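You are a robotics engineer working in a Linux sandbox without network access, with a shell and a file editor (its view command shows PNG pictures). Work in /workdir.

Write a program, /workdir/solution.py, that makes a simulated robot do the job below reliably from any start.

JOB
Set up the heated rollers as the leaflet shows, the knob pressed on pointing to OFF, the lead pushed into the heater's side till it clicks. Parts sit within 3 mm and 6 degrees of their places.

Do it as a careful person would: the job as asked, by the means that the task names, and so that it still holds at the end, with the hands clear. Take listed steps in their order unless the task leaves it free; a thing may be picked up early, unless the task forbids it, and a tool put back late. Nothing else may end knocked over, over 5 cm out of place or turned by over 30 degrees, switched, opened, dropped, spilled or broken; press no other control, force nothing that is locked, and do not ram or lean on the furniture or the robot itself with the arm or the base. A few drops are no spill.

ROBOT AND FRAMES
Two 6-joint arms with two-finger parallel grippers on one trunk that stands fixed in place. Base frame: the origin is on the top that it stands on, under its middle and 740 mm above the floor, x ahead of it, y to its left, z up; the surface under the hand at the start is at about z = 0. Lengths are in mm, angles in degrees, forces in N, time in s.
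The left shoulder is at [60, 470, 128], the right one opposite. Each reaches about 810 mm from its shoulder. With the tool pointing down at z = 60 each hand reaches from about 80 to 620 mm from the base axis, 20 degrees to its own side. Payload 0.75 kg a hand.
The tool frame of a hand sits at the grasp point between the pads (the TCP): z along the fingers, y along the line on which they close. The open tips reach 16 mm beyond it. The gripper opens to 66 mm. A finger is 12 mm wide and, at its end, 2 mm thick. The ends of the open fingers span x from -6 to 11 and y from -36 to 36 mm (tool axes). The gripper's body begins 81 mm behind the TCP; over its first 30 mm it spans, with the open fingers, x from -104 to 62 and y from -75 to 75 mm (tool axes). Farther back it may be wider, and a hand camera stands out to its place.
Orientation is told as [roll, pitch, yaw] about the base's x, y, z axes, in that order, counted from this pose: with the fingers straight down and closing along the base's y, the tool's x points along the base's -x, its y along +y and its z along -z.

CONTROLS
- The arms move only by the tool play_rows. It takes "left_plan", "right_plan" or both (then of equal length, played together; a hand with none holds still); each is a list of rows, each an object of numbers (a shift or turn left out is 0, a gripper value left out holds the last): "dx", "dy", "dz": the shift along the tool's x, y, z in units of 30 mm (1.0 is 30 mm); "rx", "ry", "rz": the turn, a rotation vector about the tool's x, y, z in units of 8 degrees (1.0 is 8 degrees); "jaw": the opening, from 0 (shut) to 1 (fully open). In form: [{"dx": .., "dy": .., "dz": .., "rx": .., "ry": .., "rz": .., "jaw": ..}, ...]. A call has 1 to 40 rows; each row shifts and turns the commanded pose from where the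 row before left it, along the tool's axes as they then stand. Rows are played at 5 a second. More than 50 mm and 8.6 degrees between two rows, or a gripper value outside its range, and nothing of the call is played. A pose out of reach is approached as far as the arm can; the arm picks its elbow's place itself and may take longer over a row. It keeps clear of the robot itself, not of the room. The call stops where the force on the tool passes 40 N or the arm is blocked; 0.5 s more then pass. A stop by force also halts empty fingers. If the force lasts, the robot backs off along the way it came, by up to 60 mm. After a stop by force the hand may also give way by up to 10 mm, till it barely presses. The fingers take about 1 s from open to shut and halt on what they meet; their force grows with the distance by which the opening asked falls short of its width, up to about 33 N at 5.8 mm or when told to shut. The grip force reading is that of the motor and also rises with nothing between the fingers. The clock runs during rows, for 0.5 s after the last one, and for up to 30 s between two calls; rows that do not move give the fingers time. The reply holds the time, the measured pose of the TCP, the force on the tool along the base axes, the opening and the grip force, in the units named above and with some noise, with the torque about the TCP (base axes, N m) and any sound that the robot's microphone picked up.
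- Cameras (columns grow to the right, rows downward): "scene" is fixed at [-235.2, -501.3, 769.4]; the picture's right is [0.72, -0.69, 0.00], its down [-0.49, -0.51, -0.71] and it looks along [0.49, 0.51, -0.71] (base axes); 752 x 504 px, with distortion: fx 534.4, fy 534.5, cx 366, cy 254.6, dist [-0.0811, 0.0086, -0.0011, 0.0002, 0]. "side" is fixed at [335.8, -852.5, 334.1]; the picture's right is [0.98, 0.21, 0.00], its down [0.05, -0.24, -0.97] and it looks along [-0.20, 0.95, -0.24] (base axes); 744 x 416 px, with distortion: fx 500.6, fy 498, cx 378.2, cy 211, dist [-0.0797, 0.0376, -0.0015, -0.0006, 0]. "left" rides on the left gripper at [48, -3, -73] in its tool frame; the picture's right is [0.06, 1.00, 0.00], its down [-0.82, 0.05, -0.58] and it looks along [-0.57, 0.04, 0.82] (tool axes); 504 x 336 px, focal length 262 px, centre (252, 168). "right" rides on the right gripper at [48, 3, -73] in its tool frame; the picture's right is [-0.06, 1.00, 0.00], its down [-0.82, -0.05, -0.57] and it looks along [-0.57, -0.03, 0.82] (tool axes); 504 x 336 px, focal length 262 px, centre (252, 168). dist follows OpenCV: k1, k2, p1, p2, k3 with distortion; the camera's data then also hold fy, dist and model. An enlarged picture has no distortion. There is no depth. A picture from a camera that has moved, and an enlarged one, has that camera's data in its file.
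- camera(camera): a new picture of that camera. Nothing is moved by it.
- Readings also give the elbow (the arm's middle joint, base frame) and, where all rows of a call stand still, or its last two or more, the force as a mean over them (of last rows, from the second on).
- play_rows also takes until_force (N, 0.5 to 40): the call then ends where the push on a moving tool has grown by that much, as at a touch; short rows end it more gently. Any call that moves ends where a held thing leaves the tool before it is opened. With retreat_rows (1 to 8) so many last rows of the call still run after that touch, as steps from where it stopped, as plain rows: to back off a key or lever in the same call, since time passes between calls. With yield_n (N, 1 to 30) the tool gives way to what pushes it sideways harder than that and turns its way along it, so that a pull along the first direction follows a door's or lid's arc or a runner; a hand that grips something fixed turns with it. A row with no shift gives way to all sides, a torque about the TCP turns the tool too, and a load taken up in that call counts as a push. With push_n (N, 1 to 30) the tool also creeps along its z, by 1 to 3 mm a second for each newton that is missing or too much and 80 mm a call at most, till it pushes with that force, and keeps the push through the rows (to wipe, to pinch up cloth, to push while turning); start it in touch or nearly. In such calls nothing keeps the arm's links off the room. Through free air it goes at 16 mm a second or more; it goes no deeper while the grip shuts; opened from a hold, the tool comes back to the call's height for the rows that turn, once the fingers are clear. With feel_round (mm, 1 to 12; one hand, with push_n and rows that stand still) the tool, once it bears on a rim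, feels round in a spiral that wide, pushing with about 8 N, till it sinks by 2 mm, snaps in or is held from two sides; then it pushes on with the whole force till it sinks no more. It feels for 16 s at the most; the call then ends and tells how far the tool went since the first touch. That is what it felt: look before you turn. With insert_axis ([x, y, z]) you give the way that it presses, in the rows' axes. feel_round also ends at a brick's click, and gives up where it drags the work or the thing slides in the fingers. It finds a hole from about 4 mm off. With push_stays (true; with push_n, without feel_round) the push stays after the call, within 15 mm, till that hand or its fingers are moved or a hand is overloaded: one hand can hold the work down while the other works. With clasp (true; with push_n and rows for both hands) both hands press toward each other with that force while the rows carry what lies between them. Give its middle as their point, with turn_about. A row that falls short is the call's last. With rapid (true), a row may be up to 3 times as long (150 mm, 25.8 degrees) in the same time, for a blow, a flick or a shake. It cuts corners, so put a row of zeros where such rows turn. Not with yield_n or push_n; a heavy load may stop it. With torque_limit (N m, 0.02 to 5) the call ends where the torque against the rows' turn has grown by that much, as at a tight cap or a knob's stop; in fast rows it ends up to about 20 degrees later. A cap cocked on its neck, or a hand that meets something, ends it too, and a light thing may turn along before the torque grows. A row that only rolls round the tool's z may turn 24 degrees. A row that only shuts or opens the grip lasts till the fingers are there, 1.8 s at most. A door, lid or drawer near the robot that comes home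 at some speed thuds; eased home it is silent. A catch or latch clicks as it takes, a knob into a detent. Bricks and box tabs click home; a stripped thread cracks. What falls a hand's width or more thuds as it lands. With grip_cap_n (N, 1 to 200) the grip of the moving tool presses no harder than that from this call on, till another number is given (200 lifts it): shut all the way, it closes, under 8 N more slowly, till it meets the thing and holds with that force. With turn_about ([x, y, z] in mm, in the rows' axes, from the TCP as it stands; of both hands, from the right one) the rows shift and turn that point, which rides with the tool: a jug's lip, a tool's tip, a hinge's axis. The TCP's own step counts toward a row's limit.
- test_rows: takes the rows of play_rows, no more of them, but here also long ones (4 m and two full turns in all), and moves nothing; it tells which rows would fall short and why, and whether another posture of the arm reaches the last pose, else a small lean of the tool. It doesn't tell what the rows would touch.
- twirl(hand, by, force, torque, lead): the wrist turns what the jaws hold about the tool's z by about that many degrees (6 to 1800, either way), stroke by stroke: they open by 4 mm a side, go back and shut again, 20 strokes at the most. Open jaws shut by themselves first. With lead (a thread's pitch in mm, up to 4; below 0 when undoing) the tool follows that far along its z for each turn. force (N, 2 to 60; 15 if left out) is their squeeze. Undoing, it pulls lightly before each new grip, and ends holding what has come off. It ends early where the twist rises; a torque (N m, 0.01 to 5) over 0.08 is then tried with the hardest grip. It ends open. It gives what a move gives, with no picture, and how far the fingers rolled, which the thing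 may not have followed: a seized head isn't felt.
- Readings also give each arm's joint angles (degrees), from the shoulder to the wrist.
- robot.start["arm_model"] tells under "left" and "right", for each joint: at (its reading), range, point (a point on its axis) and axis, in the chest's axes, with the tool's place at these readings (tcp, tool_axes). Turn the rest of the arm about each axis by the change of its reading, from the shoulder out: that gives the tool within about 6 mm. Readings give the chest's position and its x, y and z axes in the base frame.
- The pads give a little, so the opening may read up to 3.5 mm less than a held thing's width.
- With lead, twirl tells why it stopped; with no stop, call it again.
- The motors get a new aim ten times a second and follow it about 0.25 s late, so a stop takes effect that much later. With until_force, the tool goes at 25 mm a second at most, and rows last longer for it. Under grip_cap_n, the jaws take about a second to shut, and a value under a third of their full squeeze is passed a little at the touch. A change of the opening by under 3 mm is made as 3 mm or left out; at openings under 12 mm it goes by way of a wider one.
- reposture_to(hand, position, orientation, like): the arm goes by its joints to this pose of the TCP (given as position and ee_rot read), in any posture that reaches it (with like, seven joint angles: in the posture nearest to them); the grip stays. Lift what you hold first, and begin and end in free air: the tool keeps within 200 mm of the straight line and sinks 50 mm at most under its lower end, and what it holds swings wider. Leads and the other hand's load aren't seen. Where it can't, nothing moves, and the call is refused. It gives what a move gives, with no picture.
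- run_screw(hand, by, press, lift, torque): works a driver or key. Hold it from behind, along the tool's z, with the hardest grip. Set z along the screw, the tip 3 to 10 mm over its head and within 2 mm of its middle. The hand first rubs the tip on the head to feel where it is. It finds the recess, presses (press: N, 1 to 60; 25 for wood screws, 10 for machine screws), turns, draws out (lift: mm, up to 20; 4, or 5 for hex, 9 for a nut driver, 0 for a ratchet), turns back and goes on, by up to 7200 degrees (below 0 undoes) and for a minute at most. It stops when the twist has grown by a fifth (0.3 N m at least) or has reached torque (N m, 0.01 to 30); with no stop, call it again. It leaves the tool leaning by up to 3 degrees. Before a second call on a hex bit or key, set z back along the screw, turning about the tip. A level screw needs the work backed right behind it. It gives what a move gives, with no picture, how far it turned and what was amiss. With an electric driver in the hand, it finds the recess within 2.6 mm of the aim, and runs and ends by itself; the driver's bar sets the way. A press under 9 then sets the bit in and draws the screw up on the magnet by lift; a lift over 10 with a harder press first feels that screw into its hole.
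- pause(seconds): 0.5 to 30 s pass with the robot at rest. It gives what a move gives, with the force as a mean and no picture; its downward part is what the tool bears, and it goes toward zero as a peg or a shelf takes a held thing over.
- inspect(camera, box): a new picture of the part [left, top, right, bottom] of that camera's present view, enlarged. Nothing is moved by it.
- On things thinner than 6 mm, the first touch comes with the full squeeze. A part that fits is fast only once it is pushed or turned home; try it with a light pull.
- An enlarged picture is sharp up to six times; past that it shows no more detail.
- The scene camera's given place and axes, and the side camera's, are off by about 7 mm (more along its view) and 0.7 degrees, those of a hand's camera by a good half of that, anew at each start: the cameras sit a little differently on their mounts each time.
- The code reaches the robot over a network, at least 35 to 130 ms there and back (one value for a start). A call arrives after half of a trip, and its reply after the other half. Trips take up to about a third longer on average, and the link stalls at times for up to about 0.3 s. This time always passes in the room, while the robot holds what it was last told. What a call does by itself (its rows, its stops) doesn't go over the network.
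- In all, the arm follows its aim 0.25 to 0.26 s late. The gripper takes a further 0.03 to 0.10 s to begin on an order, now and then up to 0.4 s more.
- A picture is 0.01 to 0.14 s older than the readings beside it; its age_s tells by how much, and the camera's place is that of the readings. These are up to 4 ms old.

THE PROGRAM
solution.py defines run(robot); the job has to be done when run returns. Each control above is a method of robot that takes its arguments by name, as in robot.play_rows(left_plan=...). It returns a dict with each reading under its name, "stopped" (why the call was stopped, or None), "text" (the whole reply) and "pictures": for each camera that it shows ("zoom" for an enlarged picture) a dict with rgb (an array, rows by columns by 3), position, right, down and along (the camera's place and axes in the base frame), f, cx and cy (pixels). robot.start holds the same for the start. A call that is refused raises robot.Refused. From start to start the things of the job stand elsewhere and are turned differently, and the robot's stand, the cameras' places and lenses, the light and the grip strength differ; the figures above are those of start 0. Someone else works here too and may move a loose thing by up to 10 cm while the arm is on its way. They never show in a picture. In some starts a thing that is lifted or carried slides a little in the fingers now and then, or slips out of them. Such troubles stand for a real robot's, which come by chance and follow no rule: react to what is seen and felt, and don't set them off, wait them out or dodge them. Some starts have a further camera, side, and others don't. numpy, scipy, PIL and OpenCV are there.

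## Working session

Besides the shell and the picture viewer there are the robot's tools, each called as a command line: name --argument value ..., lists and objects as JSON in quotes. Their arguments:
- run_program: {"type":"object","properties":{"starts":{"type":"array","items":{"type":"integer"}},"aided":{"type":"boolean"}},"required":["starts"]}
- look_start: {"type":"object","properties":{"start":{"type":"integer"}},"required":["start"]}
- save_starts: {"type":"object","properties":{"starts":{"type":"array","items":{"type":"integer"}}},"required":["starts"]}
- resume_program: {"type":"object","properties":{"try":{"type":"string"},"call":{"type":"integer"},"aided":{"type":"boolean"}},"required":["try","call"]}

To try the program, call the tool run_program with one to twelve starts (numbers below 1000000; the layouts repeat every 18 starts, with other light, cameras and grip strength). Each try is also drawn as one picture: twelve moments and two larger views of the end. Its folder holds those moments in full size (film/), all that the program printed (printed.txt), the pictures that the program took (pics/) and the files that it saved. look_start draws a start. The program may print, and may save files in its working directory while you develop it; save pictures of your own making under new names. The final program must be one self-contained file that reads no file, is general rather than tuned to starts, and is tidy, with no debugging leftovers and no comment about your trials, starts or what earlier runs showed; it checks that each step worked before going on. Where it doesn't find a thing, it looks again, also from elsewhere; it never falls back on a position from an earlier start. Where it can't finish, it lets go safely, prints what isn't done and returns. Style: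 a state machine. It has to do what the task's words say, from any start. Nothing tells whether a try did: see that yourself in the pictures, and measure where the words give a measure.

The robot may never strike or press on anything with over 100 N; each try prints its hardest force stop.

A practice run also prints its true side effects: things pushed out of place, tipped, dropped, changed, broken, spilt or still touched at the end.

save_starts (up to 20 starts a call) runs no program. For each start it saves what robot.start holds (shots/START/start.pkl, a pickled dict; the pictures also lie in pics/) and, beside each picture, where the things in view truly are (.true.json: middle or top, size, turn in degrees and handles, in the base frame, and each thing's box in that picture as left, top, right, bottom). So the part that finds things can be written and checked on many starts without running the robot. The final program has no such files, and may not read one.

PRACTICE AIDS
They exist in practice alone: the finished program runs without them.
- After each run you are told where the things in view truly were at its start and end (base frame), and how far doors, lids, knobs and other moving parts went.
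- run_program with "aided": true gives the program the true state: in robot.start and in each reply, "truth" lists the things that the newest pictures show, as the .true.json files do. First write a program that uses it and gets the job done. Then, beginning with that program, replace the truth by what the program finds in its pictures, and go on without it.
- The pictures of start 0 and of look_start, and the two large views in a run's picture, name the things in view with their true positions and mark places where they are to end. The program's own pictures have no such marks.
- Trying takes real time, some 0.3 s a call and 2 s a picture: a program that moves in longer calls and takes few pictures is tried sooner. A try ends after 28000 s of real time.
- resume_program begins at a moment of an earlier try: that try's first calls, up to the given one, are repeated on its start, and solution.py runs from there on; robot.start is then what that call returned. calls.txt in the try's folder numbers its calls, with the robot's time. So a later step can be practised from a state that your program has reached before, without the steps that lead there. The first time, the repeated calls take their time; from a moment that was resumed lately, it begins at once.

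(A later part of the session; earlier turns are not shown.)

```bash
cd /workdir && cat src/a_base.py src/b_shapes.py src/f_plan.py
```

```text
"""Sets up the heated roller set in the leaflet's order: pin cup, large, medium and small
rollers, knob, cover, lead.

The heater's known shape is the measuring rule: both arms are calibrated on it, and every part
is measured with the hand's camera before it is gripped, while it is held and after it is let
go. Poses are 4 x 4 matrices in the frame in which the heater is first found. Lengths are in
mm, angles in radians.
"""
from collections import namedtuple
from dataclasses import dataclass
from itertools import permutations

import cv2
import numpy as np
from scipy.spatial.transform import Rotation

DEG = np.pi / 180
AHEAD, LEFT, UP = np.eye(3)


# ---------------------------------------------------------------- poses, singly or in arrays

def rot(vector):
    vector = np.array(vector, float)
    return Rotation.from_rotvec(vector.reshape(-1, 3)).as_matrix().reshape(vector.shape + (3,))


def pose(position=(0, 0, 0), axes=np.eye(3)):
    result = np.zeros(np.broadcast_shapes(np.shape(position)[:-1], np.shape(axes)[:-2]) + (4, 4))
    result[..., :3, :3], result[..., :3, 3], result[..., 3, 3] = axes, position, 1
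    return result


def turn(axis, angle):
    return pose(axes=rot(np.multiply.outer(angle, axis)))


def flat(x, y, z=0.0, yaw=0.0):
    return pose((x, y, z)) @ turn(UP, yaw)


def twist(vector):
    return pose(vector[..., :3], rot(vector[..., 3:]))


def untwist(frame):
    angles = Rotation.from_matrix(frame[..., :3, :3].reshape(-1, 3, 3)).as_rotvec()
    return np.concatenate([frame[..., :3, 3], angles.reshape(frame.shape[:-2] + (3,))], -1)


def inverse(frame):
    return np.linalg.inv(frame)


def apply(frame, points):
    return np.asarray(points, float) @ frame[..., :3, :3].swapaxes(-1, -2) + frame[..., None, :3, 3]


def shifted(frame, by):
    return pose(by) @ frame


def at_height(frame, z):
    return shifted(frame, np.multiply.outer(z - frame[..., 2, 3], UP))


def standing(frame):
    return flat(*frame[:2, 3], 0, yaw_of(frame))


def yaw_of(frame):
    return np.arctan2(frame[..., 1, 0], frame[..., 0, 0])


def lean_of(frame):
    return np.arccos(np.clip(frame[..., 2, 2], -1, 1))


def wrap(angle, period=2 * np.pi):
    return (angle + period / 2) % period - period / 2


def length(vector):
    return np.linalg.norm(vector, axis=-1)


def leeway(mm, degrees):
    """How far a pose may be off, along and about its three axes."""
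    return np.maximum(np.r_[np.ones(3) * mm, np.ones(3) * degrees * DEG], 1e-5)


def pointing(yaw, tilt):
    """A tool with its fingers down and closing level, the tips leaning toward the heading yaw."""
    return turn(UP, yaw) @ turn(LEFT, np.pi - tilt)


# ---------------------------------------------------------------- shapes of the things

PINK, PURPLE, TEAL, YELLOW, MAUVE, TINT, DARK, LIGHT, ANY_COLOUR = range(9)

# A convex shape, as its corner points, whose inside stands out in one colour channel. A model is
# a list of shapes, each hiding those after it. Shapes of one channel merge into one outline, and
# a shape without a channel only hides.
Shape = namedtuple("Shape", "points channel")


def lathe(profile, centre=(0, 0), sides=48):
    angle = np.arange(sides) * 2 * np.pi / sides
    return np.concatenate([np.c_[centre[0] + r * np.cos(angle), centre[1] + r * np.sin(angle),
                                 np.full(sides, z)] for r, z in profile])


def block(low, high, rounding=0.0):
    low, high = np.array(low, float) + rounding, np.array(high, float) - rounding
    corners = np.array(list(np.ndindex(2, 2, 2)))
    bulge = rounding * corners[1:] / length(corners[1:])[:, None]
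    return np.unique(np.concatenate([np.where(c, high, low) + (2 * c - 1) * bulge for c in corners]), axis=0)


# The heater's frame: origin under its middle, x toward the large posts.
BODY_HALF, BODY_TOP, TRAY_TOP, POST_TOP = (130, 102), 44, 52, 92
TRAY = (28, 0)
SPINDLE = (-107.3, -50)
INLET = (-94.7, -102, 24)
BARE_CORNER = (-106, 80, BODY_TOP)
POSTS = {PINK: [(86, 58), (86, 0), (86, -58)], PURPLE: [(28, 58), (28, -58)],
         TEAL: [(-30, 58), (-30, 0), (-30, -58)]}
DISC_RADIUS = {PINK: 22.2, PURPLE: 18.6, TEAL: 15.6}
POST_RADIUS = {PINK: 11.2, PURPLE: 8.7, TEAL: 6.2}


def heater_model():
    posts = [(colour, POST_RADIUS[colour], place) for colour in POSTS for place in POSTS[colour]]
    tray = [(TRAY[0] + sx * a, sy * b, z) for sx in (-1, 1) for sy in (-1, 1)
            for z, half in ((50.7, 89.7), (BODY_TOP, 89.2)) for a, b in ((half, 83), (83, half))]
    return ([Shape(lathe([(r - 3.05, POST_TOP)], place, 24), LIGHT) for _, r, place in posts]
            + [Shape(lathe([(r + 1.5, TRAY_TOP), (r + 1.5, POST_TOP)], place, 12), None) for _, r, place in posts]
            + [Shape(lathe([(25, TRAY_TOP), (25, 66)], TRAY, 12), None)]
            + [Shape(lathe([(DISC_RADIUS[colour], TRAY_TOP + 0.2)], place), colour) for colour, _, place in posts]
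            + [Shape(np.array(tray), DARK)])


HEATER = heater_model()
BODY = block((-130, -102, 0), (130, 102, BODY_TOP))


@dataclass(eq=False)
class Kind:
    """A sort of part. Its frame lies under its middle, x along the knob's line or the lead's nose."""

    name: str
    colour: int
    radius: float
    height: float
    width: float
    grip_height: float
    period: float  # the turn after which it looks the same; 0 if it is round
    spot: tuple  # from above, at this height, a disc of this radius differs from this ring
    model: list


def roller(name, colour, r):
    return Kind(name, colour, r, 62, 2 * r, 45, 0, (62, 3, 6, r - 2), [
        Shape(lathe([(4, 62)], sides=24), LIGHT),
        Shape(lathe([(r, 56.7), (r, 60.7), (r - 1.3, 62)]), colour),
        Shape(lathe([(r - 1, 4), (r - 1, 56.7)]), colour),
        Shape(lathe([(r, 0), (r, 4)]), colour)])


LARGE = roller("large roller", PINK, 19)
MEDIUM = roller("medium roller", PURPLE, 15.4)
SMALL = roller("small roller", TEAL, 12.4)
CUP = Kind("pin cup", YELLOW, 18, 50, 36, 35, 0, (50, 13, 15, 18), [
    Shape(lathe([(15, 50)]), DARK),
    Shape(lathe([(18, 0), (18, 50)]), YELLOW)])
KNOB = Kind("knob", MAUVE, 15, 18, 30, 11, 2 * np.pi, (16, 13, 19, 24), [
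    Shape(block((2, -1.6, 18.3), (13.6, 1.6, 18.3)), LIGHT),
    Shape(lathe([(14.8, 1), (14.8, 16.6), (13.4, 18)]), MAUVE)])
COVER = Kind("cover", MAUVE, 94, 106, 28, 93, np.pi / 2, (100, 11, 17, 22), [
    Shape(lathe([(13.8, 81), (13.8, 103.7), (11.7, 106)]), ANY_COLOUR),
    Shape(block((-94, -94, 0), (94, 94, 81.5), 3), TINT)])
LEAD = Kind("lead", DARK, 28, 16, 22, 10.5, 2 * np.pi, (12, 13, 26, 32), [
    Shape(block((-16.4, -10.7, 0), (17, 10.7, 16), 2.6), DARK),
    Shape(block((15, -7.25, 4.6), (29, 7.25, 11.4), 0.7), DARK),
    Shape(lathe([(3, -29), (3, -34)], (8, 0), 8)[:, ::-1], None),
    Shape(lathe([(3.85, -15), (3.85, -28.6)], (8, 0), 16)[:, ::-1], DARK)])
ROLLERS = [LARGE, MEDIUM, SMALL]
KINDS = [CUP, *ROLLERS, KNOB, COVER, LEAD]

# Where the parts end in the heater's frame, and from how far out they slide into these seats.
# The lead keeps to the near side of the inlet's play, as the soft arm drifts outward in a push.
SEATS = {CUP: [flat(*TRAY, TRAY_TOP)], KNOB: [flat(*SPINDLE, BODY_TOP)], COVER: [flat(*TRAY, BODY_TOP)],
         LEAD: [flat(*np.subtract(INLET, (0.6, 17, 8)), np.pi / 2)],
         **{kind: [flat(*place, TRAY_TOP) for place in POSTS[kind.colour]] for kind in ROLLERS}}
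ENTRY = {CUP: 14 * UP, KNOB: 10 * UP, COVER: 8 * UP, LEAD: -12 * AHEAD, **{kind: 40 * UP for kind in ROLLERS}}

# The cover mirrors and shifts what is under it, so then the heater is told by its knob and inlet.
COVERED_HEATER = [Shape(apply(SEATS[KNOB][0], KNOB.model[1].points), MAUVE),
                  Shape(block((-130, -101, BODY_TOP), (130, 102, BODY_TOP)), None),
                  Shape(block((-8.3, 0, -4.8), (8.3, 0, 4.8)) + INLET, DARK)]


# ---------------------------------------------------------------- choosing arm and grip

YAWS = np.arange(0, 360, 15) * DEG
TILTS = np.array([0, 8, 15, 22, 28, 34, 40]) * DEG
PICK_PLAY, RELEASE_PLAY = 16, 7  # by how much the jaws are wider than the part
RELAY_COST = 9

# An upright prism with rounded corners; its side toward -x leans back by slope.
Obstacle = namedtuple("Obstacle", "frame half radius top slope", defaults=[0.0])
# grip is the tool's pose in the part's frame, goal the part's pose when it is let go.
Move = namedtuple("Move", "cost arm grip goal")


@dataclass(eq=False)
class Part:
    kind: Kind
    frame: np.ndarray
    seat: int = None
    held: np.ndarray = None  # its pose in the tool's frame while it is gripped
    stand: np.ndarray = None  # where it last stood on the table
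    fast: bool = False  # whether it has clicked home
    failures: int = 0  # how often it did not get into its seat

    def obstacle(self):
        top = self.body()[:, 2].max()
        if self.kind is COVER:
            return Obstacle(self.frame, (COVER.radius,) * 2, 0, top - 20)
        return Obstacle(self.frame, (0, 0), self.kind.radius, top)

    def body(self, margin=0.0):
        """The corners of its convex hull, grown by the margin."""
        points = np.concatenate([shape.points for shape in self.kind.model])
        outward = points - UP * self.kind.height / 2
        return apply(self.frame, points + margin * outward / abs(outward).max(0))


def hand_points(gap):
    """Points on the fingers, the gripper's body, its cameras and the wrist."""
    finger = [(3.5 + share * (6 + 0.36 * back), side * (gap / 2 + outer * (2 + 0.43 * back)), 16 - back)
              for back in (0, 9, 18, 27, 40, 55) for share in (-1, 0, 1) for side in (-1, 1) for outer in (0, 1)]
    rail = [(x, y, -79) for x in (-27, 27) for y in np.linspace(-75, 75, 7)]
    cameras = [(x, y, z) for x, z in ((45, -72), (65, -72), (65, -92), (-60, -92), (-86, -92), (-112, -92))
               for y in (-18, 0, 18)]
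    return np.r_[finger, rail, cameras, lathe([(38, -130), (35, -200)], sides=8)]


def clearance(points, obstacles):
    """The least distance of each set of points from the obstacles."""
    least = np.inf
    for frame, half, radius, top, slope in obstacles:
        local = apply(inverse(standing(frame)), points)
        local[..., 0] -= slope * local[..., 2]
        beside = length(np.maximum(abs(local[..., :2]) - half, 0)) - radius
        least = np.minimum(least, np.maximum(beside, local[..., 2] - top).min(-1))
    return least


def strain(joints):
    """A cost that grows toward the joints' limits and the stretched arm."""
    degrees = joints / DEG
    room = np.minimum(degrees - (-135, -80, 21, -110, 14, -168), (135, 66, 165, 110, 121, 168) - degrees)
    cost = ((np.maximum(22 - room, 0) / 11) ** 2).sum(-1) + abs(degrees[..., 5]) / 150 + abs(degrees[..., 3]) / 60
    return np.where(room.min(-1) > 0, cost, np.inf)


def pose_cost(arm, tools, gap, lifted, obstacles):
    """The cost of working at these tool poses and of coming down to them from a height."""
    cost = np.maximum(strain(arm.calibration.joints(tools)),
                      strain(arm.calibration.joints(at_height(tools, lifted))))
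    for shunned in arm.shunned:
        cost += 4 * (length(untwist(inverse(shunned) @ tools) / leeway(15, 5)) < 1)
    usable = np.isfinite(cost)
    room = clearance(apply(tools[usable], hand_points(gap)), obstacles)
    cost[usable] += np.where(room > 0.5, (np.maximum(14 - room, 0) / 5) ** 2 + np.maximum(4 - room, 0) * 5, np.inf)
    return cost


def grips(kind):
    """Tool poses in a part's frame by yaw and tilt, and what each costs in itself."""
    tools = pose(UP * kind.grip_height) @ pointing(YAWS[:, None], TILTS) @ pose(-PAD)
    degrees = np.broadcast_to(TILTS / DEG, tools.shape[:2])
    if kind is LEAD:
        return tools, np.where(YAWS[:, None] == 0, ((degrees - 34) / 10) ** 2, np.inf)
    return tools, (degrees / 20) ** 2 + np.maximum(degrees - 28, 0) / 3


def carry_height(kind, grip, ceiling):
    """The tool's height with the part above all things; the lead stays low, as it trails a cord."""
    return grip[..., 2, 3] + (BODY_TOP + 12 if kind is LEAD else ceiling + 13)


def best_move(arm, kind, start, goal, obstacles, ceiling):
    """The cheapest way for this arm to take a part from one pose to another in one grip."""
    tools, cost = grips(kind)
    lifted = carry_height(kind, tools, ceiling)
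    pick = cost + pose_cost(arm, start @ tools, kind.width + PICK_PLAY, lifted, obstacles)
    place = pose_cost(arm, goal @ tools, kind.width + RELEASE_PLAY, lifted, obstacles)
    if kind is KNOB and goal[2, 3] > 1:
        place += np.minimum((TILTS / (10 * DEG)) ** 4, RELAY_COST + 4)  # in leaning fingers it tips on the spindle
    turned = YAWS - YAWS[:, None]
    same = abs(wrap(turned, kind.period or YAWS[1])) < 1e-6
    total = np.where(same[..., None], pick[:, None] + place, np.inf)
    first, second, tilt = np.unravel_index(np.argmin(total), total.shape)
    return Move(total.min(), arm, tools[first, tilt], goal @ turn(UP, turned[first, second]))


def best_relay(arms, kind, start, goal, obstacles, ceiling, places):
    """The first of two moves by way of a free place, with the cost of both."""
    best = Move(np.inf, None, None, None)
    for place in places:
        for yaw in np.arange(0, kind.period or 0.01, np.pi / 3):
            stop = flat(*place, 0, yaw)
            first, second = (min((best_move(arm, kind, a, b, obstacles, ceiling) for arm in arms), key=cost_of)
                             for a, b in ((start, stop), (stop, goal)))
            best = min(best, first._replace(cost=first.cost + second.cost + RELAY_COST), key=cost_of)
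    return best


def cost_of(move):
    return move.cost
```

```bash
cd /workdir && cat src/h_job.py
```

```text
# ---------------------------------------------------------------- the job

# Postures as swing, radius, height, yaw and tilt; see Arm.posture.
PARKED = (5, 240, 260, 0, 0)
SURVEY = [(15, 220, 300, 0, -15), (25, 360, 300, 45, -15), (45, 290, 300, 45, -15), (65, 290, 300, 90, -15),
          (85, 220, 300, 0, -15), (55, 360, 300, -45, -15), (60, 400, 260, 0, 10)]
MAX_STEPS, MAX_SETBACKS, TRIES_PER_GRIP = 320, 16, 2


class Job:
    """The state machine. Each state is a method that returns the next one, or None at the end.

    survey -> search, then for each part: choose -> approach -> grip -> carry ->
        cup, rollers, cover:  hover -> align -> enter -> lower
        knob:                 hover -> align -> enter -> point -> press
        lead:       steady -> hover -> gauge -> align -> press
        to change the grip:   set_down
    -> release -> check, and at last finish. A part that is not where it was leads to search,
    and a Setback to recover and withdraw.
    """

    def __init__(self, robot):
        self.robot = robot
        self.arms = [Arm(robot, "left"), Arm(robot, "right")]
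        self.arm = self.arms[1]
        self.table = Table(self.arms)
        self.helper = None  # the other arm while it holds the heater down
        self.part = self.move = None  # the part at hand and its move
        self.seat = None  # the number of the seat that it goes to; None for a place on the table
        self.steps = self.setbacks = 0

    def run(self):
        state = self.survey
        while state and self.steps < MAX_STEPS + 20:
            self.steps += 1
            try:
                state = state()
            except (Setback, self.robot.Refused) as setback:
                print(f"Setback: {setback}")
                self.setbacks += 1
                if state in (self.approach, self.grip):
                    self.arm.shunned.append(self.part.frame @ self.move.grip)
                state = self.recover
        undone = [kind.name for kind in KINDS for _ in self.table.open_seats(kind)]
        print("Not done: " + ", ".join(undone) if undone else "All parts are in their places.")

    # ---- helpers

    @property
    def giving_up(self):
        return self.steps > MAX_STEPS or self.setbacks > MAX_SETBACKS

    @property
    def goal(self):
        return self.table.heater @ self.move.goal

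    @property
    def depth(self):
        return length(ENTRY[self.part.kind])

    @property
    def way_out(self):
        return UP if self.seat is None else self.goal[:3, :3] @ ENTRY[self.part.kind] / self.depth

    def at(self, distance, aside=(0, 0, 0)):
        """The tool's pose with the held part that far out of its goal."""
        return shifted(self.goal, distance * self.way_out + aside) @ inverse(self.part.held)

    def aside(self, radius, angle):
        """A shift across the way into the goal."""
        return rot(self.way_out * angle) @ self.table.heater[:3, 0] * radius

    def offset(self):
        """How far the held part is out of its goal, and how far beside the way into it."""
        offset = (self.arm.tool @ self.part.held - self.goal)[:3, 3]
        return offset @ self.way_out, length(np.cross(offset, self.way_out))

    def distance(self):
        return self.offset()[0]

    def go(self, target):
        """Takes the empty hand to a pose, over the top of everything."""
        self.arm.travel(target, self.table.ceiling() + 35)

    def park(self, arm):
        arm.travel(arm.posture(*PARKED), self.table.ceiling() + 35)

    def use(self, arm):
        if arm is not self.arm:
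            self.park(self.arm)
            self.arm = arm

    def dismiss_helper(self):
        if self.helper:
            self.park(self.helper)
            self.helper.jaws(OPEN)
            self.helper = None

    def lookouts(self):
        """Poses from which the arm in use sees the table; they change with every setback."""
        swing, yaw = (0, 7, -7)[self.setbacks % 3], (0, 25, -25, -50)[self.setbacks % 4]
        return [self.arm.posture(*np.add(posture, (swing, 0, 0, yaw, 0))) for posture in SURVEY]

    def heater_lookouts(self):
        """Three differently turned poses from which the camera looks at the tray."""
        calibration, table = self.arm.calibration, self.table
        tray = apply(table.heater, [(*TRAY, TRAY_TOP)])[0]
        heading = np.arctan2(*(tray - calibration.values[:3])[1::-1])
        tilts = np.arange(0, 50, 5) * DEG
        for roll, distance in ((-65, 170), (65, 170), (0, 140)):
            tools = pose(tray) @ pointing(heading, tilts) @ turn(UP, roll * DEG) @ pose((25, 0, -distance))
            tools = at_height(tools, np.maximum(tools[:, 2, 3], table.ceiling() + 60))
            cost = strain(calibration.joints(tools)) + 3 * tilts
            cost[clearance(apply(tools, hand_points(OPEN)), table.fixtures()[:3]) < 35] = np.inf
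            if np.isfinite(cost.min()):
                yield tools[np.argmin(cost)]

    def vantage(self, over):
        """A pose near this one from which the camera sees much of the heater past the held part."""
        arm, table, best = self.arm, self.table, (-np.inf, over)
        for ahead in range(-120, 61, 20):
            tool = shifted(over, ahead * np.cross(over[:3, 1], UP))
            joints = arm.calibration.joints(tool)
            if clearance(apply(tool, hand_points(arm.gap)), table.fixtures()) > 10:
                view = arm.view(self.robot.start["pictures"][arm.name], joints)
                self.part.frame = tool @ self.part.held
                count = len(outline(view, HEATER, table.heater, view.mask(table.screens(view)))[0])
                merit = min(count, 300) - abs(ahead) - 20 * strain(joints)
                best = max(best, (merit, tool), key=lambda option: option[0])
        return best[1]

    def look(self):
        """Takes a picture with the empty hand; returns the loose parts that it confirms."""
        view = self.arm.view()
        self.table.sight_heater(self.arm, view)
        return self.table.sight_parts(view)

    def look_at_held(self):
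        """Measures the part in the fingers, and the heater beyond it."""
        arm, part = self.arm, self.part
        if not self.is_holding():
            raise Setback(f"the {part.kind.name} is not in the fingers")
        view, tool = arm.view(), arm.tool
        found = fit_held(view, part.kind, tool, part.held)
        if found.support > 0.4:
            part.held = inverse(tool) @ found.frame
        if part.kind is KNOB:
            part.held = part.held @ turn(UP, line_angle(view, tool @ part.held) or 0)
        part.frame = tool @ part.held
        self.table.sight_heater(arm, view)

    def is_holding(self):
        return self.part and self.part.held is not None and self.arm.gap > self.part.kind.width - 8

    def best_way(self, part, seat):
        """The cheapest move of a part to a seat, or to a place from where it can get there."""
        table = self.table
        goal = table.heater @ SEATS[part.kind][seat]
        obstacles = [obstacle for obstacle in table.obstacles(part)
                     if obstacle.top != POST_TOP or length((obstacle.frame - goal)[:2, 3]) > 1]
        way = part.kind, part.frame, goal, obstacles, table.ceiling()
        move = min((best_move(arm, *way) for arm in self.arms), key=cost_of)
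        if move.cost > RELAY_COST:
            move = min(move, best_relay(self.arms, *way, table.free_places(part)), key=cost_of)
        return move

    # ---- states

    def survey(self):
        """Each arm looks over the table and is calibrated on the heater."""
        def sight_heater(picture, joints):
            view = arm.view(picture, joints)
            found = find_heater(view)
            if found:
                arm.learn(joints, view, found, self.table.heater)

        def visit(tool):
            self.go(tool)
            return arm.picture(), arm.joints

        for arm in self.arms:
            arm.anchor()
        for arm in [arm for arm in self.arms if not arm.calibration.sightings]:
            self.use(arm)
            shots = [visit(tool) for tool in self.lookouts()]
            arm.adjust_camera([picture for picture, _ in shots])
            for shot in shots[::-1]:
                sight_heater(*shot)
            if not arm.calibration.sightings:
                raise Setback(f"the {arm.name} camera did not find the heater")
            for tool in self.heater_lookouts():
                shots.append(visit(tool))
                sight_heater(*shots[-1])
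            self.table.overviews += [arm.view(*shot) for shot in shots]
        self.table.discover(self.table.overviews)
        return self.search

    def search(self):
        """Looks over the table again for any parts whose places are not known."""
        for arm in sorted(self.arms, key=lambda arm: arm is not self.arm):
            if self.table.missing() and not self.giving_up:
                self.use(arm)
                for tool in self.lookouts()[::-1]:
                    if self.table.missing():
                        self.go(tool)
                        self.look()
        return self.choose

    def choose(self):
        """Picks the next part in the leaflet's order, with its seat, arm and grip."""
        table = self.table
        kind = next((kind for kind in KINDS if table.open_seats(kind)), None)
        if kind is None or self.giving_up:
            return self.finish
        parts, seats = table.loose(kind), table.open_seats(kind)
        if not parts:
            raise Setback(f"no {kind.name} was found")
        moves = {(part, seat): self.best_way(part, seat) for part in parts for seat in seats}
        order = min(permutations(seats, len(parts)),
                    key=lambda order: sum(min(moves[pair].cost, 99) for pair in zip(parts, order)))
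        pairs = [pair for pair in zip(parts, order) if np.isfinite(moves[pair].cost)]
        if not pairs:
            raise Setback(f"no grip reaches the {kind.name}")
        self.part, seat = min(pairs, key=lambda pair: (pair[0] is not self.part, -moves[pair].arm.side * pair[1]))
        move = moves[self.part, seat]
        self.move = move._replace(goal=inverse(table.heater) @ move.goal)
        self.seat = seat if move.goal[2, 3] > 1 else None
        return self.approach

    def approach(self):
        """Comes up to the part along the fingers, measuring it from afar and from close by."""
        self.use(self.move.arm)
        arm, part, planned = self.arm, self.part, self.part.frame
        grasp = planned @ self.move.grip
        near = part.kind.height - part.kind.grip_height + 28
        far = max((self.table.ceiling() + 35 - grasp[2, 3]) / -grasp[2, 2], near + 50)
        self.go(grasp @ pose(-far * UP))
        arm.anchor()
        for back in (far, near):
            if back == near:
                arm.move(part.frame @ self.move.grip @ pose(-near * UP))
            if part not in self.look():
                self.table.forget(part)
                self.look()
                return self.search
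            if not part.kind.period:
                part.frame = pose(part.frame[:3, 3], planned[:3, :3])
            if length(untwist(inverse(planned) @ part.frame) * (1, 1, 1, 0, 0, 50)) > 10:
                return self.choose
        return self.grip

    def grip(self):
        """Closes the fingers on the part and lifts it."""
        arm, part = self.arm, self.part
        grasp = part.frame @ self.move.grip
        arm.jaws(part.kind.width + PICK_PLAY)
        arm.move(grasp @ pose(-6 * UP), 10)
        arm.settle(grasp, PAD, 1.6)
        tool = arm.tool
        arm.jaws(part.kind.width + 3)
        arm.jaws(0)
        if abs(arm.gap + 1.5 - part.kind.width) > 4.5:
            raise Setback(f"the fingers closed to {arm.gap} mm at the {part.kind.name}")
        part.held = squeezed(part.kind, inverse(tool) @ part.frame)
        if self.seat is not None and self.offset()[1] < 10:
            return self.withdraw
        part.stand = part.frame
        arm.move(shifted(grasp, 12 * UP), 5)
        self.look_at_held()
        return self.carry

    def carry(self):
        """Brings the part over its goal, or the lead in front of it, and looks at both."""
        arm, kind = self.arm, self.part.kind
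        height = carry_height(kind, inverse(self.part.held), self.table.ceiling())
        over = at_height(self.at(0), height)
        if self.seat is None:
            arm.travel(over, height)
            return self.set_down
        if kind is LEAD:
            over = self.at(70)
        arm.travel(over if kind in (COVER, LEAD) else self.vantage(over), height)
        self.look_at_held()
        if kind is LEAD:
            return self.steady
        arm.travel(at_height(self.at(0), height), height)
        return self.hover

    def set_down(self):
        """Stands the part on the table, for the other hand or another grip."""
        self.arm.move(self.at(14))
        self.look_at_held()
        self.arm.move(self.at(4), 4)
        self.arm.move(self.at(-1.5), 2, free=False)
        return self.release

    def steady(self):
        """Holds the heater down with the other hand's fingertips, against the push on the lead."""
        table, gap = self.table, 14
        helper = next(arm for arm in self.arms if arm is not self.arm)
        tools = table.heater @ pose(BARE_CORNER) @ pointing(YAWS[:, None], TILTS[1:]).reshape(-1, 4, 4) @ pose(-TIP)
        obstacles = table.obstacles(self.part) + [Obstacle(self.goal, (0, 0), 125, 900)]
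        cost = pose_cost(helper, tools, gap, table.ceiling() + 35, obstacles)
        if np.isfinite(cost.min()):
            self.helper, rest = helper, tools[np.argmin(cost)]
            helper.anchor()
            helper.jaws(gap)
            helper.travel(shifted(rest, 15 * UP), table.ceiling() + 35)
            helper.move(shifted(rest, -2 * UP), 2, free=False)
            helper.follow([helper.joints] * 2, False, -10 * UP)
            if length((helper.tool - rest)[:3, 3] / (15, 15, 4)) > 1:
                self.dismiss_helper()
        return self.hover

    def hover(self):
        """Measures the part and the heater again from close to the seat."""
        self.arm.move(self.at(self.depth + 16), 10)
        self.look_at_held()
        return self.gauge if self.part.kind is LEAD else self.align

    def gauge(self):
        """Touches the table with the lead, which tells its height better than a picture does."""
        arm, part = self.arm, self.part
        drop = -self.goal[2, 3] * UP
        arm.move(self.at(self.depth + 12, drop + 5 * UP), 4)
        arm.move(self.at(self.depth + 12, drop - 4 * UP), 1.5, free=False)
        frame, camera = arm.tool @ part.held, arm.tool @ arm.mount
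        if abs(frame[2, 3]) < 4:
            sight = (frame - camera)[:3, 3]
            part.held = inverse(arm.tool) @ shifted(frame, -frame[2, 3] * sight / sight[2])
        arm.move(self.at(self.depth + 12), 4)
        return self.align

    def align(self):
        """Lines the part up just outside its seat; on later tries a little to one side."""
        arm, failures = self.arm, self.part.failures
        aside = self.aside(1.3 * (failures > 2), 2.4 * failures)
        arm.move(self.at(self.depth + 7, aside), 3)
        arm.settle(self.at(self.depth + 3.5, aside), self.part.held[:3, 3], 0.9 + 2 * abs(self.way_out))
        arm.clicked = False
        if self.part.kind is not LEAD:
            return self.enter
        arm.move(self.at(self.depth - 3, aside), 2, free=False)
        return self.press

    def enter(self):
        """Feeds the part into its seat, circling it under a light push while it bears on the rim."""
        kind = self.part.kind
        push, bite = 4.5 if kind in (KNOB, COVER) else 10, 3 if kind is KNOB else 6.4
        for step in range(16):
            aside = self.aside((1.5 + step / 4) * (step > 1), (step + 0.5) * np.pi / 2)
            distance = max(min(self.distance(), self.depth) - push - step / 8, -2.5)
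            self.arm.move(self.at(distance, aside), 2.2, free=False)
            if self.distance() < self.depth - bite:
                return self.point if kind is KNOB else self.lower
        raise Setback(f"the {kind.name} does not enter its place")

    def lower(self):
        """Lowers the cup, a roller or the cover till it stands in its seat."""
        for beyond in (1.5, 5):
            self.arm.move(self.at(-beyond), 6, free=False)
            self.look_at_held()
            if self.distance() < 2.5:
                return self.release
        raise Setback(f"the {self.part.kind.name} does not go down into its place")

    def point(self):
        """Makes sure that the knob is level and points to OFF, as it is fixed once it has clicked."""
        arm, part = self.arm, self.part
        for _ in range(4):
            view, expected = arm.view(), arm.tool @ part.held
            knob = fit(view, KNOB.model, expected, leeway(0.5, 3), (6, 4, 2, 2), arm.tool @ pose(PAD)).frame
            angle = line_angle(view, knob)
            if angle is None or lean_of(knob) > 4 * DEG:
                break
            part.held = part.held @ turn(UP, yaw_of(inverse(expected) @ knob) + angle)
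            if abs(yaw_of(inverse(self.goal) @ arm.tool @ part.held)) < 2 * DEG:
                return self.press
            arm.move(self.at(self.distance()), 3, free=False)
        raise Setback("the knob is not seen level and pointing to OFF")

    def press(self):
        """Pushes the knob or the lead harder and harder till it clicks home."""
        arm = self.arm
        for force in range(5, 41, 5):
            arm.follow(arm.line(arm.tool, self.at(max(self.distance() - 3, -1)), 1), False, -force * self.way_out)
            if self.distance() > self.depth - 2.5:
                if force >= 20:
                    break
            elif arm.clicked:
                self.part.fast = True
                return self.release
        raise Setback(f"the {self.part.kind.name} does not click home")

    def withdraw(self):
        """Draws the part out of its seat by light pulls; one that does not come is left there."""
        arm, stalls = self.arm, 0
        while self.offset()[1] < 10 and (before := self.distance()) < self.depth + 6:
            arm.move(shifted(arm.tool, 8 * self.way_out), 4, free=False)
            stalls += self.distance() - before < 1.5
            if stalls > 2:
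                return self.release
        arm.anchor()
        self.dismiss_helper()
        tries = 1 if self.part.kind is KNOB else TRIES_PER_GRIP
        if self.part.failures % tries == 0 < self.part.failures or self.giving_up:
            self.seat, self.move = None, self.move._replace(goal=inverse(self.table.heater) @ self.part.stand)
        return self.carry

    def release(self):
        """Lets go and draws the fingers back along themselves."""
        arm, part = self.arm, self.part
        part.frame = arm.tool @ part.held
        arm.follow([arm.joints], False)
        arm.jaws(part.kind.width + RELEASE_PLAY)
        part.held = None
        arm.move(arm.tool @ pose(-75 * UP), 12)
        arm.jaws(OPEN)
        self.dismiss_helper()
        return self.check

    def check(self):
        """Measures the part where it was left, unless it has clicked home."""
        part, table, view = self.part, self.table, self.arm.view()
        table.sight_heater(self.arm, view)
        if not (self.seat is None or part.fast or is_seated(view, part.kind, self.goal, table.screens(view, part))):
            raise Setback(f"the {part.kind.name} is not seen in its place")
        part.frame, part.seat = self.goal, self.seat
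        return self.choose

    def recover(self):
        """Backs off, and goes on with the part if it is still held, or else looks for it."""
        arm, part = self.arm, self.part
        arm.follow([arm.joints], False)
        if self.is_holding():
            part.failures += 1
            return self.withdraw
        self.dismiss_helper()
        if part and part.held is not None:
            part.held = None
            self.table.forget(part)
        if arm.gap < OPEN - 3:
            arm.jaws(part.kind.width + PICK_PLAY)
            arm.move(arm.tool @ pose(-75 * UP), 12)
            arm.jaws(OPEN)
        arm.anchor()
        if self.giving_up:
            return self.finish
        if not all(arm.calibration.sightings for arm in self.arms):
            return self.survey
        self.look()
        return self.search

    def finish(self):
        """Takes the hand clear."""
        self.park(self.arm)


def run(robot):
    Job(robot).run()
```

```bash
cd /workdir && cat src/g_table.py src/d_arm.py
```

```text
# ---------------------------------------------------------------- what is on the table

class Table:
    """What is known of the heater and the parts, kept up to date from the hands' pictures."""

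    def __init__(self, arms):
        self.arms = arms
        self.heater = np.eye(4)
        self.leaflet_ends = [-260, 380]  # the span behind the heater that the leaflet may take
        self.parts = []
        self.overviews = []

    def loose(self, kind):
        return [part for part in self.parts if part.kind is kind and part.seat is None]

    def open_seats(self, kind):
        taken = [part.seat for part in self.parts if part.kind is kind]
        return [seat for seat in range(len(SEATS[kind])) if seat not in taken]

    def missing(self):
        return [kind for kind in KINDS if len(self.loose(kind)) < len(self.open_seats(kind))]

    def forget(self, part):
        self.parts = [other for other in self.parts if other is not part]

    def move_heater(self, frame):
        frame = standing(frame)
        for part in self.parts:
            if part.seat is not None:
                part.frame = frame @ inverse(self.heater) @ part.frame
        self.heater = frame

    # ---- room to move in

    def base(self):
        """The robot's base frame, from where its shoulders were found."""
        left, right = (arm.calibration.values[:2] for arm in self.arms)
        middle = (self.arms[0].shoulder + self.arms[1].shoulder) / 2
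        return flat(*(left + right) / 2, 0, np.arctan2(*(right - left) * (1, -1))) @ flat(*-middle[:2])

    def fixtures(self):
        """The heater, the leaning leaflet behind it, the robot's mast and its arms' feet."""
        right, left = self.leaflet_ends
        return [Obstacle(self.heater, BODY_HALF, 0, BODY_TOP - 8),
                Obstacle(self.heater @ flat(*TRAY), (90, 90), 0, TRAY_TOP),
                Obstacle(self.heater @ flat(365, (left + right) / 2), (200, (left - right) / 2), 0, 275, 0.62),
                Obstacle(self.base(), (0, 0), 48, 130),
                Obstacle(self.base() @ flat(-10, 0), (0, 0), 38, 900),
                *(Obstacle(flat(*arm.calibration.values[:2]), (0, 0), 102, 180) for arm in self.arms)]

    def obstacles(self, without):
        """All that the hand must keep off, but for one part and the posts that may take it."""
        posts = [Obstacle(self.heater @ flat(*place), (0, 0), POST_RADIUS[colour], POST_TOP)
                 for colour in POSTS for place in POSTS[colour]]
        return self.fixtures() + posts + [part.obstacle() for part in self.parts if part is not without]

    def ceiling(self):
        """The height of the tallest thing that is not in a hand."""
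        return max([COVER.height] + [part.body()[:, 2].max() for part in self.parts if part.held is None])

    def free_places(self, part):
        """A few bare places on the table between the arms, the roomiest first."""
        grid = np.stack(np.meshgrid(np.arange(120, 400, 15), np.arange(-130, 131, 15), 0), -1).reshape(-1, 3)
        places = apply(self.base(), grid)
        room = clearance(places[:, None] - 99 * UP, self.obstacles(part)) - part.kind.radius
        patches = places[:, None] + lathe([(r, 0) for r in (7, 15, 24)], sides=40)
        bare = np.zeros(len(places), bool)
        for view in self.overviews:
            pixels = view.project(patches)
            light = channels(view.sample(pixels))[..., LIGHT]
            bare |= (is_clear(view.hidden, pixels).all(1) & (np.ptp(light, axis=1) < 0.4)
                     & (length(places - view.frame[:3, 3]) < 500))
        reach = np.max([length(places - arm.calibration.values[:3]) for arm in self.arms], 0)
        merit = np.where(bare & (room > 15), np.minimum(room, 50) - np.maximum(reach - 560, 0) / 3, -np.inf)
        chosen = []
        while len(chosen) < 4 and np.isfinite(merit.max()):
            chosen.append(places[np.argmax(merit), :2])
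            merit[length(places[:, :2] - chosen[-1]) < 50] = -np.inf
        return chosen

    # ---- learning from views

    def screens(self, view, target=None):
        """The bodies that may hide the target, a part or else the heater, in this view."""
        if target is None:
            return [part.body(1.2) for part in self.parts
                    if not (part.kind is COVER and part.held is not None or part.kind is KNOB and part.seat == 0)]
        bodies = [part.body(1.2) for part in self.parts if part.kind is not COVER
                  and length((part.frame - view.frame)[:2, 3]) < length((target.frame - view.frame)[:2, 3])]
        if clearance(np.linspace(target.frame[:3, 3], view.frame[:3, 3], 60), self.fixtures()[:1]) < 0:
            bodies.append(apply(self.heater, BODY))
        return bodies

    def sight_heater(self, arm, view):
        """Corrects the arm's calibration and the view's pose, or the heater's if that has moved."""
        model, screens = HEATER if self.open_seats(COVER) else COVERED_HEATER, self.screens(view)
        found = fit(view, model, self.heater, leeway(4, 0.8), (8, 5, 3, 2, 2), view.frame, screens)
        if found.support > 0.6 and found.count > 30:
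            arm.learn(arm.joints, view, found, self.heater)
            if found.support > 0.8 and found.seen > 0.25 and length((view.frame - self.heater)[:3, 3]) < 380:
                slid = fit(view, model, self.heater, leeway((0.5, 0.5, 0), (0, 0, 0.15)), (5, 3, 2), None, screens)
                if length(untwist(inverse(self.heater) @ slid.frame) * (1, 1, 0, 0, 0, 100)) > 1.2:
                    self.move_heater(slid.frame)
        elif found.support < 0.4 and found.seen > 0.3:
            moved = find_heater(view, screens)
            if moved:
                self.move_heater(moved.frame)

    def sight_parts(self, view):
        """Follows the loose parts nearby and drops those that are gone; returns those it saw."""
        confirmed = []
        for part in [part for part in self.parts if part.seat is None]:
            if length((part.frame - view.frame)[:3, 3]) < 400:
                screens = self.screens(view, part)
                found = fit(view, part.kind.model, part.frame, ON_TABLE, (10, 6, 3, 2, 2), None, screens)
                if found.support > 0.52 and found.seen > (0.25 if part.kind is COVER else 0.5):
                    part.frame = standing(found.frame)
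                    if part.kind is KNOB:
                        part.frame = part.frame @ turn(UP, line_angle(view, part.frame) or 0)
                    confirmed.append(part)
                elif found.support < 0.3 and found.seen > 0.8:
                    self.forget(part)
        self.discover([view])
        return confirmed

    def discover(self, views):
        """Adds the missing parts that these views show, the best seen ones first."""
        sightings = []
        for view in views:
            for kind in self.missing():
                for place in spots(view, kind):
                    if self.may_hold(kind, place):
                        found = fit_standing(view, kind, place)
                        if is_convincing(kind, found):
                            sightings.append((found.support ** 3 * found.count, Part(kind, standing(found.frame))))
        for _, part in sorted(sightings, key=lambda sighting: -sighting[0]):
            if part.kind in self.missing() and self.may_hold(part.kind, part.frame[:2, 3]):
                self.parts.append(part)
                self.narrow_leaflet(part)

    def may_hold(self, kind, place):
        """Whether a place is in front of the robot, off the heater and off known parts of the kind."""
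        x, y, _ = apply(inverse(self.base()), [(*place, 0)])[0]
        taken = self.fixtures()[:1] + [part.obstacle() for part in self.parts if part.kind is kind]
        return -60 < x < 660 and abs(y) < 560 and clearance(np.array([(*place, -99)]), taken) > 8

    def narrow_leaflet(self, part):
        """The leaflet cannot be where a part stands."""
        x, y, _ = (inverse(self.heater) @ part.frame)[:3, 3]
        if x + part.kind.radius > 175 and abs(y) > 150:
            end = np.sign(y) * (abs(y) - part.kind.radius - 20)
            self.leaflet_ends[int(y > 0)] = min(end, self.leaflet_ends[int(y > 0)], key=abs)


# ---------------------------------------------------------------- the arm's geometry

UPPER_ARM, FOREARM, HAND = (59.55, 0, 300), 300, 199.75
JOINT_AXES = np.array([UP, LEFT, LEFT, UP, LEFT, UP])
JOINT_STEPS = pose([(0, 0, 0), (0, 0, 0), UPPER_ARM, (0, 0, 0), (0, 0, FOREARM), (0, 0, HAND)])
# Weights in N that hang on the joints: the link, the weight and its place on that link.
WEIGHTS = [(1, 7.8, (30, 0, 150)), (2, 3.4, (0, 0, 100)), (3, 3.9, (0, 0, 250)),
           (4, 1.2, (0, 0, 45)), (5, 7.4, (-10, 0, -90))]
SOFTNESS = np.array([0.25, 0.145, 0.125, 0.35, 0.4, 0.5]) * DEG  # for each N m
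OPEN = 66
PAD = np.array([3.5, 0, 9])  # the middle of the fingertips' pads in the tool's frame
TIP = np.array([8.9, 0, 15.5])  # their lowest corner when they lean


def links(joints):
    """The frame of each link from the shoulder; the last one is the tool's."""
    frames = [np.eye(4)]
    for index in range(6):
        frames.append(frames[-1] @ JOINT_STEPS[index] @ turn(JOINT_AXES[index], joints[..., index]))
    return frames[1:]


def forward(joints):
    return links(joints)[-1]


def backward(tool):
    """The joint angles, elbow up, for a tool pose from the shoulder; stretched if out of reach."""
    wrist = tool[..., :3, 3] - HAND * tool[..., :3, 2]
    upper, kink = length(UPPER_ARM), np.arctan2(UPPER_ARM[0], UPPER_ARM[2])
    span = np.clip(length(wrist), 50, upper + FOREARM - 1e-3)
    swing = np.arctan2(wrist[..., 1], wrist[..., 0])
    elbow = np.arccos((span ** 2 - upper ** 2 - FOREARM ** 2) / (2 * upper * FOREARM)) + kink
    shoulder = (np.arctan2(length(wrist[..., :2]), wrist[..., 2]) - kink
                - np.arccos((upper ** 2 + span ** 2 - FOREARM ** 2) / (2 * upper * span)))
    hand = turn(LEFT, -shoulder - elbow) @ turn(UP, -swing) @ tool
    return np.stack([swing, shoulder, elbow, np.arctan2(hand[..., 1, 2], hand[..., 0, 2]),
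                     lean_of(hand), np.arctan2(hand[..., 2, 1], -hand[..., 2, 0])], -1)


def gravity_torques(joints):
    frames, torques = links(joints), np.zeros(joints.shape)
    for link, weight, place in WEIGHTS:
        centre = apply(frames[link], [place])[..., 0, :]
        for index in range(1, min(link, 4) + 1):
            moment = np.cross(centre - frames[index][..., :3, 3], -weight * UP) / 1000
            torques[..., index] += (moment * (frames[index][..., :3, :3] @ JOINT_AXES[index])).sum(-1)
    return torques


def trailing(joints, way):
    """How far the soft joints stay behind their aim when they last moved the given way."""
    torques = gravity_torques(joints)
    friction = np.array([0.14, 0.05, 0.35, 0.1, 0.13, 0.12]) + abs(torques) * (0, 0.1, 0, 0, 0, 0)
    return way * friction * DEG - torques * SOFTNESS


def pressing(joints, force):
    """How far beyond their angles the joints must aim for the pads to press with this force."""
    frames = np.array(links(joints))
    levers = apply(frames[-1], [PAD]) - frames[:, :3, 3]
    return SOFTNESS * np.einsum("ji,jik,jk->j", np.cross(levers, force) / 1000, frames[:, :3, :3], JOINT_AXES)


def fingers(gap):
    wedge = np.array([(-1, 0, 15.5), (8.9, 0, 15.5), (8.9, 1.9, 15.5),
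                      (-20.8, 5.5, -40), (-20.8, 25.6, -40), (20.2, 25.6, -40)])
    return [(wedge + LEFT * gap / 2) * (1, side, 1) for side in (-1, 1)]


def finger_screens(gap):
    """What the fingers and their carriages hide from the hand's camera, with a margin."""
    margin = block([-0.7] * 3, [0.7] * 3)
    carriage = block((-27, 5.5 + gap / 2, -62), (24, 80 + gap / 2, -38))
    return ([(wedge[:, None] + margin).reshape(-1, 3) for wedge in fingers(gap)]
            + [carriage * (1, side, 1) for side in (-1, 1)])


class Calibration:
    """Where the tool truly is for given joint readings, learnt from pictures of the heater.

    Its values are the shoulder's place, the joints' offsets, their give under load, and a
    shift and turn of the tool.
    """

    SPREAD = np.r_[2000, 2000, 4, np.array([90, 2.5, 2.5, 2.5, 2.5, 2.5]) * DEG,
                   np.array([1e-3, 0.2, 0.4, 0.7, 0.7, 1e-3]) * DEG, leeway((1, 1, 3), 0.4)]

    def __init__(self, shoulder):
        self.nominal = np.r_[shoulder, np.zeros(18)]
        self.values = self.nominal.copy()
        self.sightings = []

    def tool(self, joints, values=None):
        values = self.values if values is None else values
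        true = joints + values[..., 3:9] + values[..., 9:15] * gravity_torques(joints)
        return shifted(forward(true) @ twist(values[..., 15:]), values[..., :3])

    def joints(self, tool):
        true = backward(turn(UP, -self.values[3]) @ shifted(tool, -self.values[:3])
                        @ inverse(twist(self.values[15:])))
        true[..., 1:] -= self.values[4:9]
        joints = true
        for _ in range(2):
            joints = true - self.values[9:15] * gravity_torques(joints)
        return joints

    def learn(self, joints, tool, information):
        """Adds a sighting of the tool and fits anew, trusting those most that are like this one."""
        self.sightings.append((joints, inverse(tool), np.linalg.inv(information + np.diag(leeway(200, 60) ** -2))))
        postures, undo, scatter = map(np.array, zip(*self.sightings))
        unlike = 1 + 4 * np.minimum(length((postures - joints) * (1, 1, 1, 1, 1, 0.5)), 1)
        weights = np.linalg.inv(scatter + np.diag(leeway(0.15, 0.04) ** 2) * unlike[:, None, None] ** 2)
        nudges = np.r_[np.zeros((1, 21)), np.eye(21) * 1e-4][:, None]
        for _ in range(12):
            miss = untwist(undo @ self.tool(postures, self.values + nudges))
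            slope, miss = (miss[1:] - miss[0]) / 1e-4, miss[0]
            odd = np.einsum("vi,vij,vj->v", miss, weights, miss)
            weighted = np.einsum("pvi,vij,v->pvj", slope, weights, 1 / (1 + odd / (30 + 3 * np.median(odd))))
            step = np.linalg.solve(
                np.einsum("pvi,qvi->pq", weighted, slope) + np.diag(self.SPREAD ** -2),
                np.einsum("pvi,vi->p", weighted, miss) + (self.values - self.nominal) / self.SPREAD ** 2)
            self.values -= step
            if abs(step).max() < 0.01:
                break


# ---------------------------------------------------------------- moving an arm

FINGERS_DOWN = np.diag([-1.0, 1, -1])
READ_JOINTS = [0, 1, 3, 4, 5, 6]


class Setback(Exception):
    """A step did not work out; the job looks again and retries."""


class Arm:
    """One arm with its camera. It aims beyond each wanted pose by what the joints will trail."""

    def __init__(self, robot, name):
        self.robot, self.name = robot, name
        self.side = 1 if name == "left" else -1
        self.signs = np.array([-self.side, 1, 1, -self.side, 1, -self.side])
        self.shoulder = np.add(robot.start["chest position"], robot.start["arm_model"][name]["point"][1])
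        self.calibration = Calibration(self.shoulder)
        self.aim = None
        self.way, self.bias = np.zeros(6), np.zeros(6)
        self.balance = np.ones(3, np.float32)
        self.clicked = False
        self.shunned = []  # tool poses at which a grip has failed
        self.read(robot.start)
        picture = robot.start["pictures"][name]
        axes = Rotation.from_matrix(np.c_[picture["right"], picture["down"], picture["along"]]).as_matrix()
        self.mount = inverse(forward(self.joints)) @ pose(picture["position"] - self.shoulder, axes)

    def read(self, reply):
        axes = Rotation.from_euler("xyz", reply[self.name + "_ee_rot"], degrees=True).as_matrix()
        self.joints = backward(pose(reply[self.name + "_position"] - self.shoulder, axes @ FINGERS_DOWN))
        self.gap, self.force = reply[self.name + "_finger_gap"], length(reply[self.name + "_wrist_force"])

    @property
    def tool(self):
        return self.calibration.tool(self.joints)

    def picture(self):
        return self.robot.camera(camera=self.name)["pictures"][self.name]

    def view(self, picture=None, joints=None):
        tool = self.tool if joints is None else self.calibration.tool(joints)
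        view = View(picture or self.picture(), tool @ self.mount, self.balance)
        view.hidden = view.mask(apply(tool, points) for points in finger_screens(self.gap))
        return view

    def adjust_camera(self, pictures):
        """Measures the camera's colour cast, and how it sits from the outline of the open fingers."""
        colours = np.concatenate([picture["rgb"][:100:4, ::4].reshape(-1, 3) for picture in pictures]) + 1.0
        colours = colours[colours.max(1) < 250]
        self.balance = np.median(colours.mean(1)[:, None] / colours, 0).clip(0.85, 1.18).astype(np.float32)
        model, fits = [Shape(wedge, DARK) for wedge in fingers(self.gap)], []
        for picture in pictures:
            view = View(picture, self.mount, self.balance)
            view.hidden[270:] = view.hidden[:, :70] = view.hidden[:, -70:] = 1
            for start in (np.array(list(np.ndindex(3, 3, 3))) - 1) * (4, 4, 8):
                guess = self.mount @ pose(start) @ inverse(self.mount)
                fits.append(fit(view, model, guess, leeway(5, 0.3), (16, 10, 6, 4, 2, 2), self.mount))
        best = max(fits, key=support_of)
        if best.support > 0.6:
            self.mount = inverse(best.frame) @ self.mount

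    def learn(self, joints, view, found, heater):
        """Improves the calibration with a fit, about the camera, of the heater at a known pose."""
        axes, place = self.mount[:3, :3].T, self.mount[:3, 3]
        to_camera = np.block([[axes, axes @ np.cross(place, np.eye(3))], [np.zeros((3, 3)), axes]])
        self.calibration.learn(joints, heater @ inverse(found.frame) @ view.frame @ inverse(self.mount),
                               to_camera.T @ found.information @ to_camera)
        view.frame = self.calibration.tool(joints) @ self.mount

    def anchor(self):
        """Sets the aim to a known pose, so that later rows can be reckoned from it."""
        self.way[:] = self.bias[:] = 0
        joints = self.joints + trailing(self.joints, self.way)
        self.aim = forward(joints)
        angles = Rotation.from_matrix(self.aim[:3, :3] @ FINGERS_DOWN).as_euler("xyz", degrees=True)
        try:
            self.read(self.robot.reposture_to(
                hand=self.name, position=(self.aim[:3, 3] + self.shoulder).tolist(),
                orientation=angles.tolist(), like=np.insert(joints * self.signs / DEG, 2, 0).tolist()))
        except self.robot.Refused:
            pass

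    def play(self, rows, **options):
        for first in range(0, len(rows), 40):
            reply = self.robot.play_rows(**{self.name + "_plan": rows[first:first + 40]}, **options)
            self.read(reply)
            self.clicked |= "click" in reply["text"] or "snap" in reply["text"]
            if reply["stopped"] or "out of reach" in reply["text"]:
                self.way[:] = self.bias[:] = 0
                self.aim = forward(self.joints + trailing(self.joints, self.way))
                raise Setback(f"the {self.name} arm fell short: {reply['stopped'] or 'out of reach'}")

    def follow(self, path, free=True, force=np.zeros(3)):
        """Plays a row for each set of joint angles. In free air, what is missed corrects the aim."""
        rows, last = [], self.joints
        force = force @ rot(UP * self.calibration.values[3])
        for joints in path:
            moving = abs(joints - last) > 0.04 * DEG
            self.way = np.where(moving, np.sign(joints - last), self.way)
            last = np.where(moving, joints, last)
            aim = forward(joints + trailing(joints, self.way) + self.bias + pressing(joints, force))
            step = untwist(inverse(self.aim) @ aim)
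            count = int(max(length(step[:3]) / 48, length(step[3:]) / (8.4 * DEG))) + 1
            for share in np.arange(count) / count:
                row = np.r_[step[:3] @ rot(step[3:] * share) / 30, step[3:] / (8 * DEG)] / count
                rows.append(dict(zip(("dx", "dy", "dz", "rx", "ry", "rz"), row.tolist())))
            self.aim = aim
        self.play(rows + [{"dx": 0.0}])
        if free:
            self.bias = np.clip(self.bias + 0.45 * (path[-1] - self.joints), -1.5 * DEG, 1.5 * DEG)

    def jaws(self, gap, **options):
        self.play([{"jaw": float(np.clip(gap / OPEN, 0, 1))}], **options)

    def line(self, start, end, pace):
        """Joint angles along a straight way, about pace mm a row and easing in and out."""
        shift = end[:3, 3] - start[:3, 3]
        angles = untwist(inverse(start) @ end)[3:]
        shares = eased(max(length(shift), 200 * length(angles)) / pace)[:, None]
        return self.calibration.joints(pose(start[:3, 3] + shares * shift, start[:3, :3] @ rot(shares * angles)))

    def move(self, target, pace=15, free=True):
        self.follow(self.line(self.tool, target, pace), free)

    def travel(self, target, height, pace=28):
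        """Rises to the height, swings round at no less than that and comes down to the target."""
        start = self.tool
        above, over = (at_height(frame, max(height, frame[2, 3])) for frame in (start, target))
        first, last = self.calibration.joints(np.array([above, over]))
        swing = self.calibration.tool(np.linspace(first, last, 21))
        steps = untwist(inverse(swing[:-1]) @ swing[1:])
        shares = eased(20 * max(length(steps[:, :3]).max(), 260 * length(steps[:, 3:]).max()) / pace)
        swing = at_height(self.calibration.tool(first + shares[:, None] * (last - first)),
                          above[2, 3] + shares * (over[2, 3] - above[2, 3]))
        self.follow(np.r_[self.line(start, above, 0.7 * pace), self.calibration.joints(swing),
                          self.line(over, target, 0.6 * pace)])

    def settle(self, target, point, tolerance):
        """Corrects in small steps till a point on the tool is within the tolerance, or it touches."""
        for _ in range(5):
            miss = (apply(target, [point]) - apply(self.tool, [point]))[0]
            if length(miss / tolerance) < 1 or self.force > 22:
                break
            self.move(target, 3)

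    def posture(self, swing, radius, height, yaw, tilt):
        """A tool pose told from the shoulder, in degrees toward the middle of the table."""
        nominal = (turn(UP, -self.side * swing * DEG) @ pose((radius, 0, height - self.shoulder[2]))
                   @ pointing(-self.side * yaw * DEG, tilt * DEG))
        return self.calibration.tool(backward(nominal))


def eased(rows):
    """Shares of a way for at least so many rows, the first and last ones shorter."""
    time = np.linspace(0, 1, int(rows) + 2)[1:]
    return time - 0.5 * np.sin(2 * np.pi * time) / (2 * np.pi)
```

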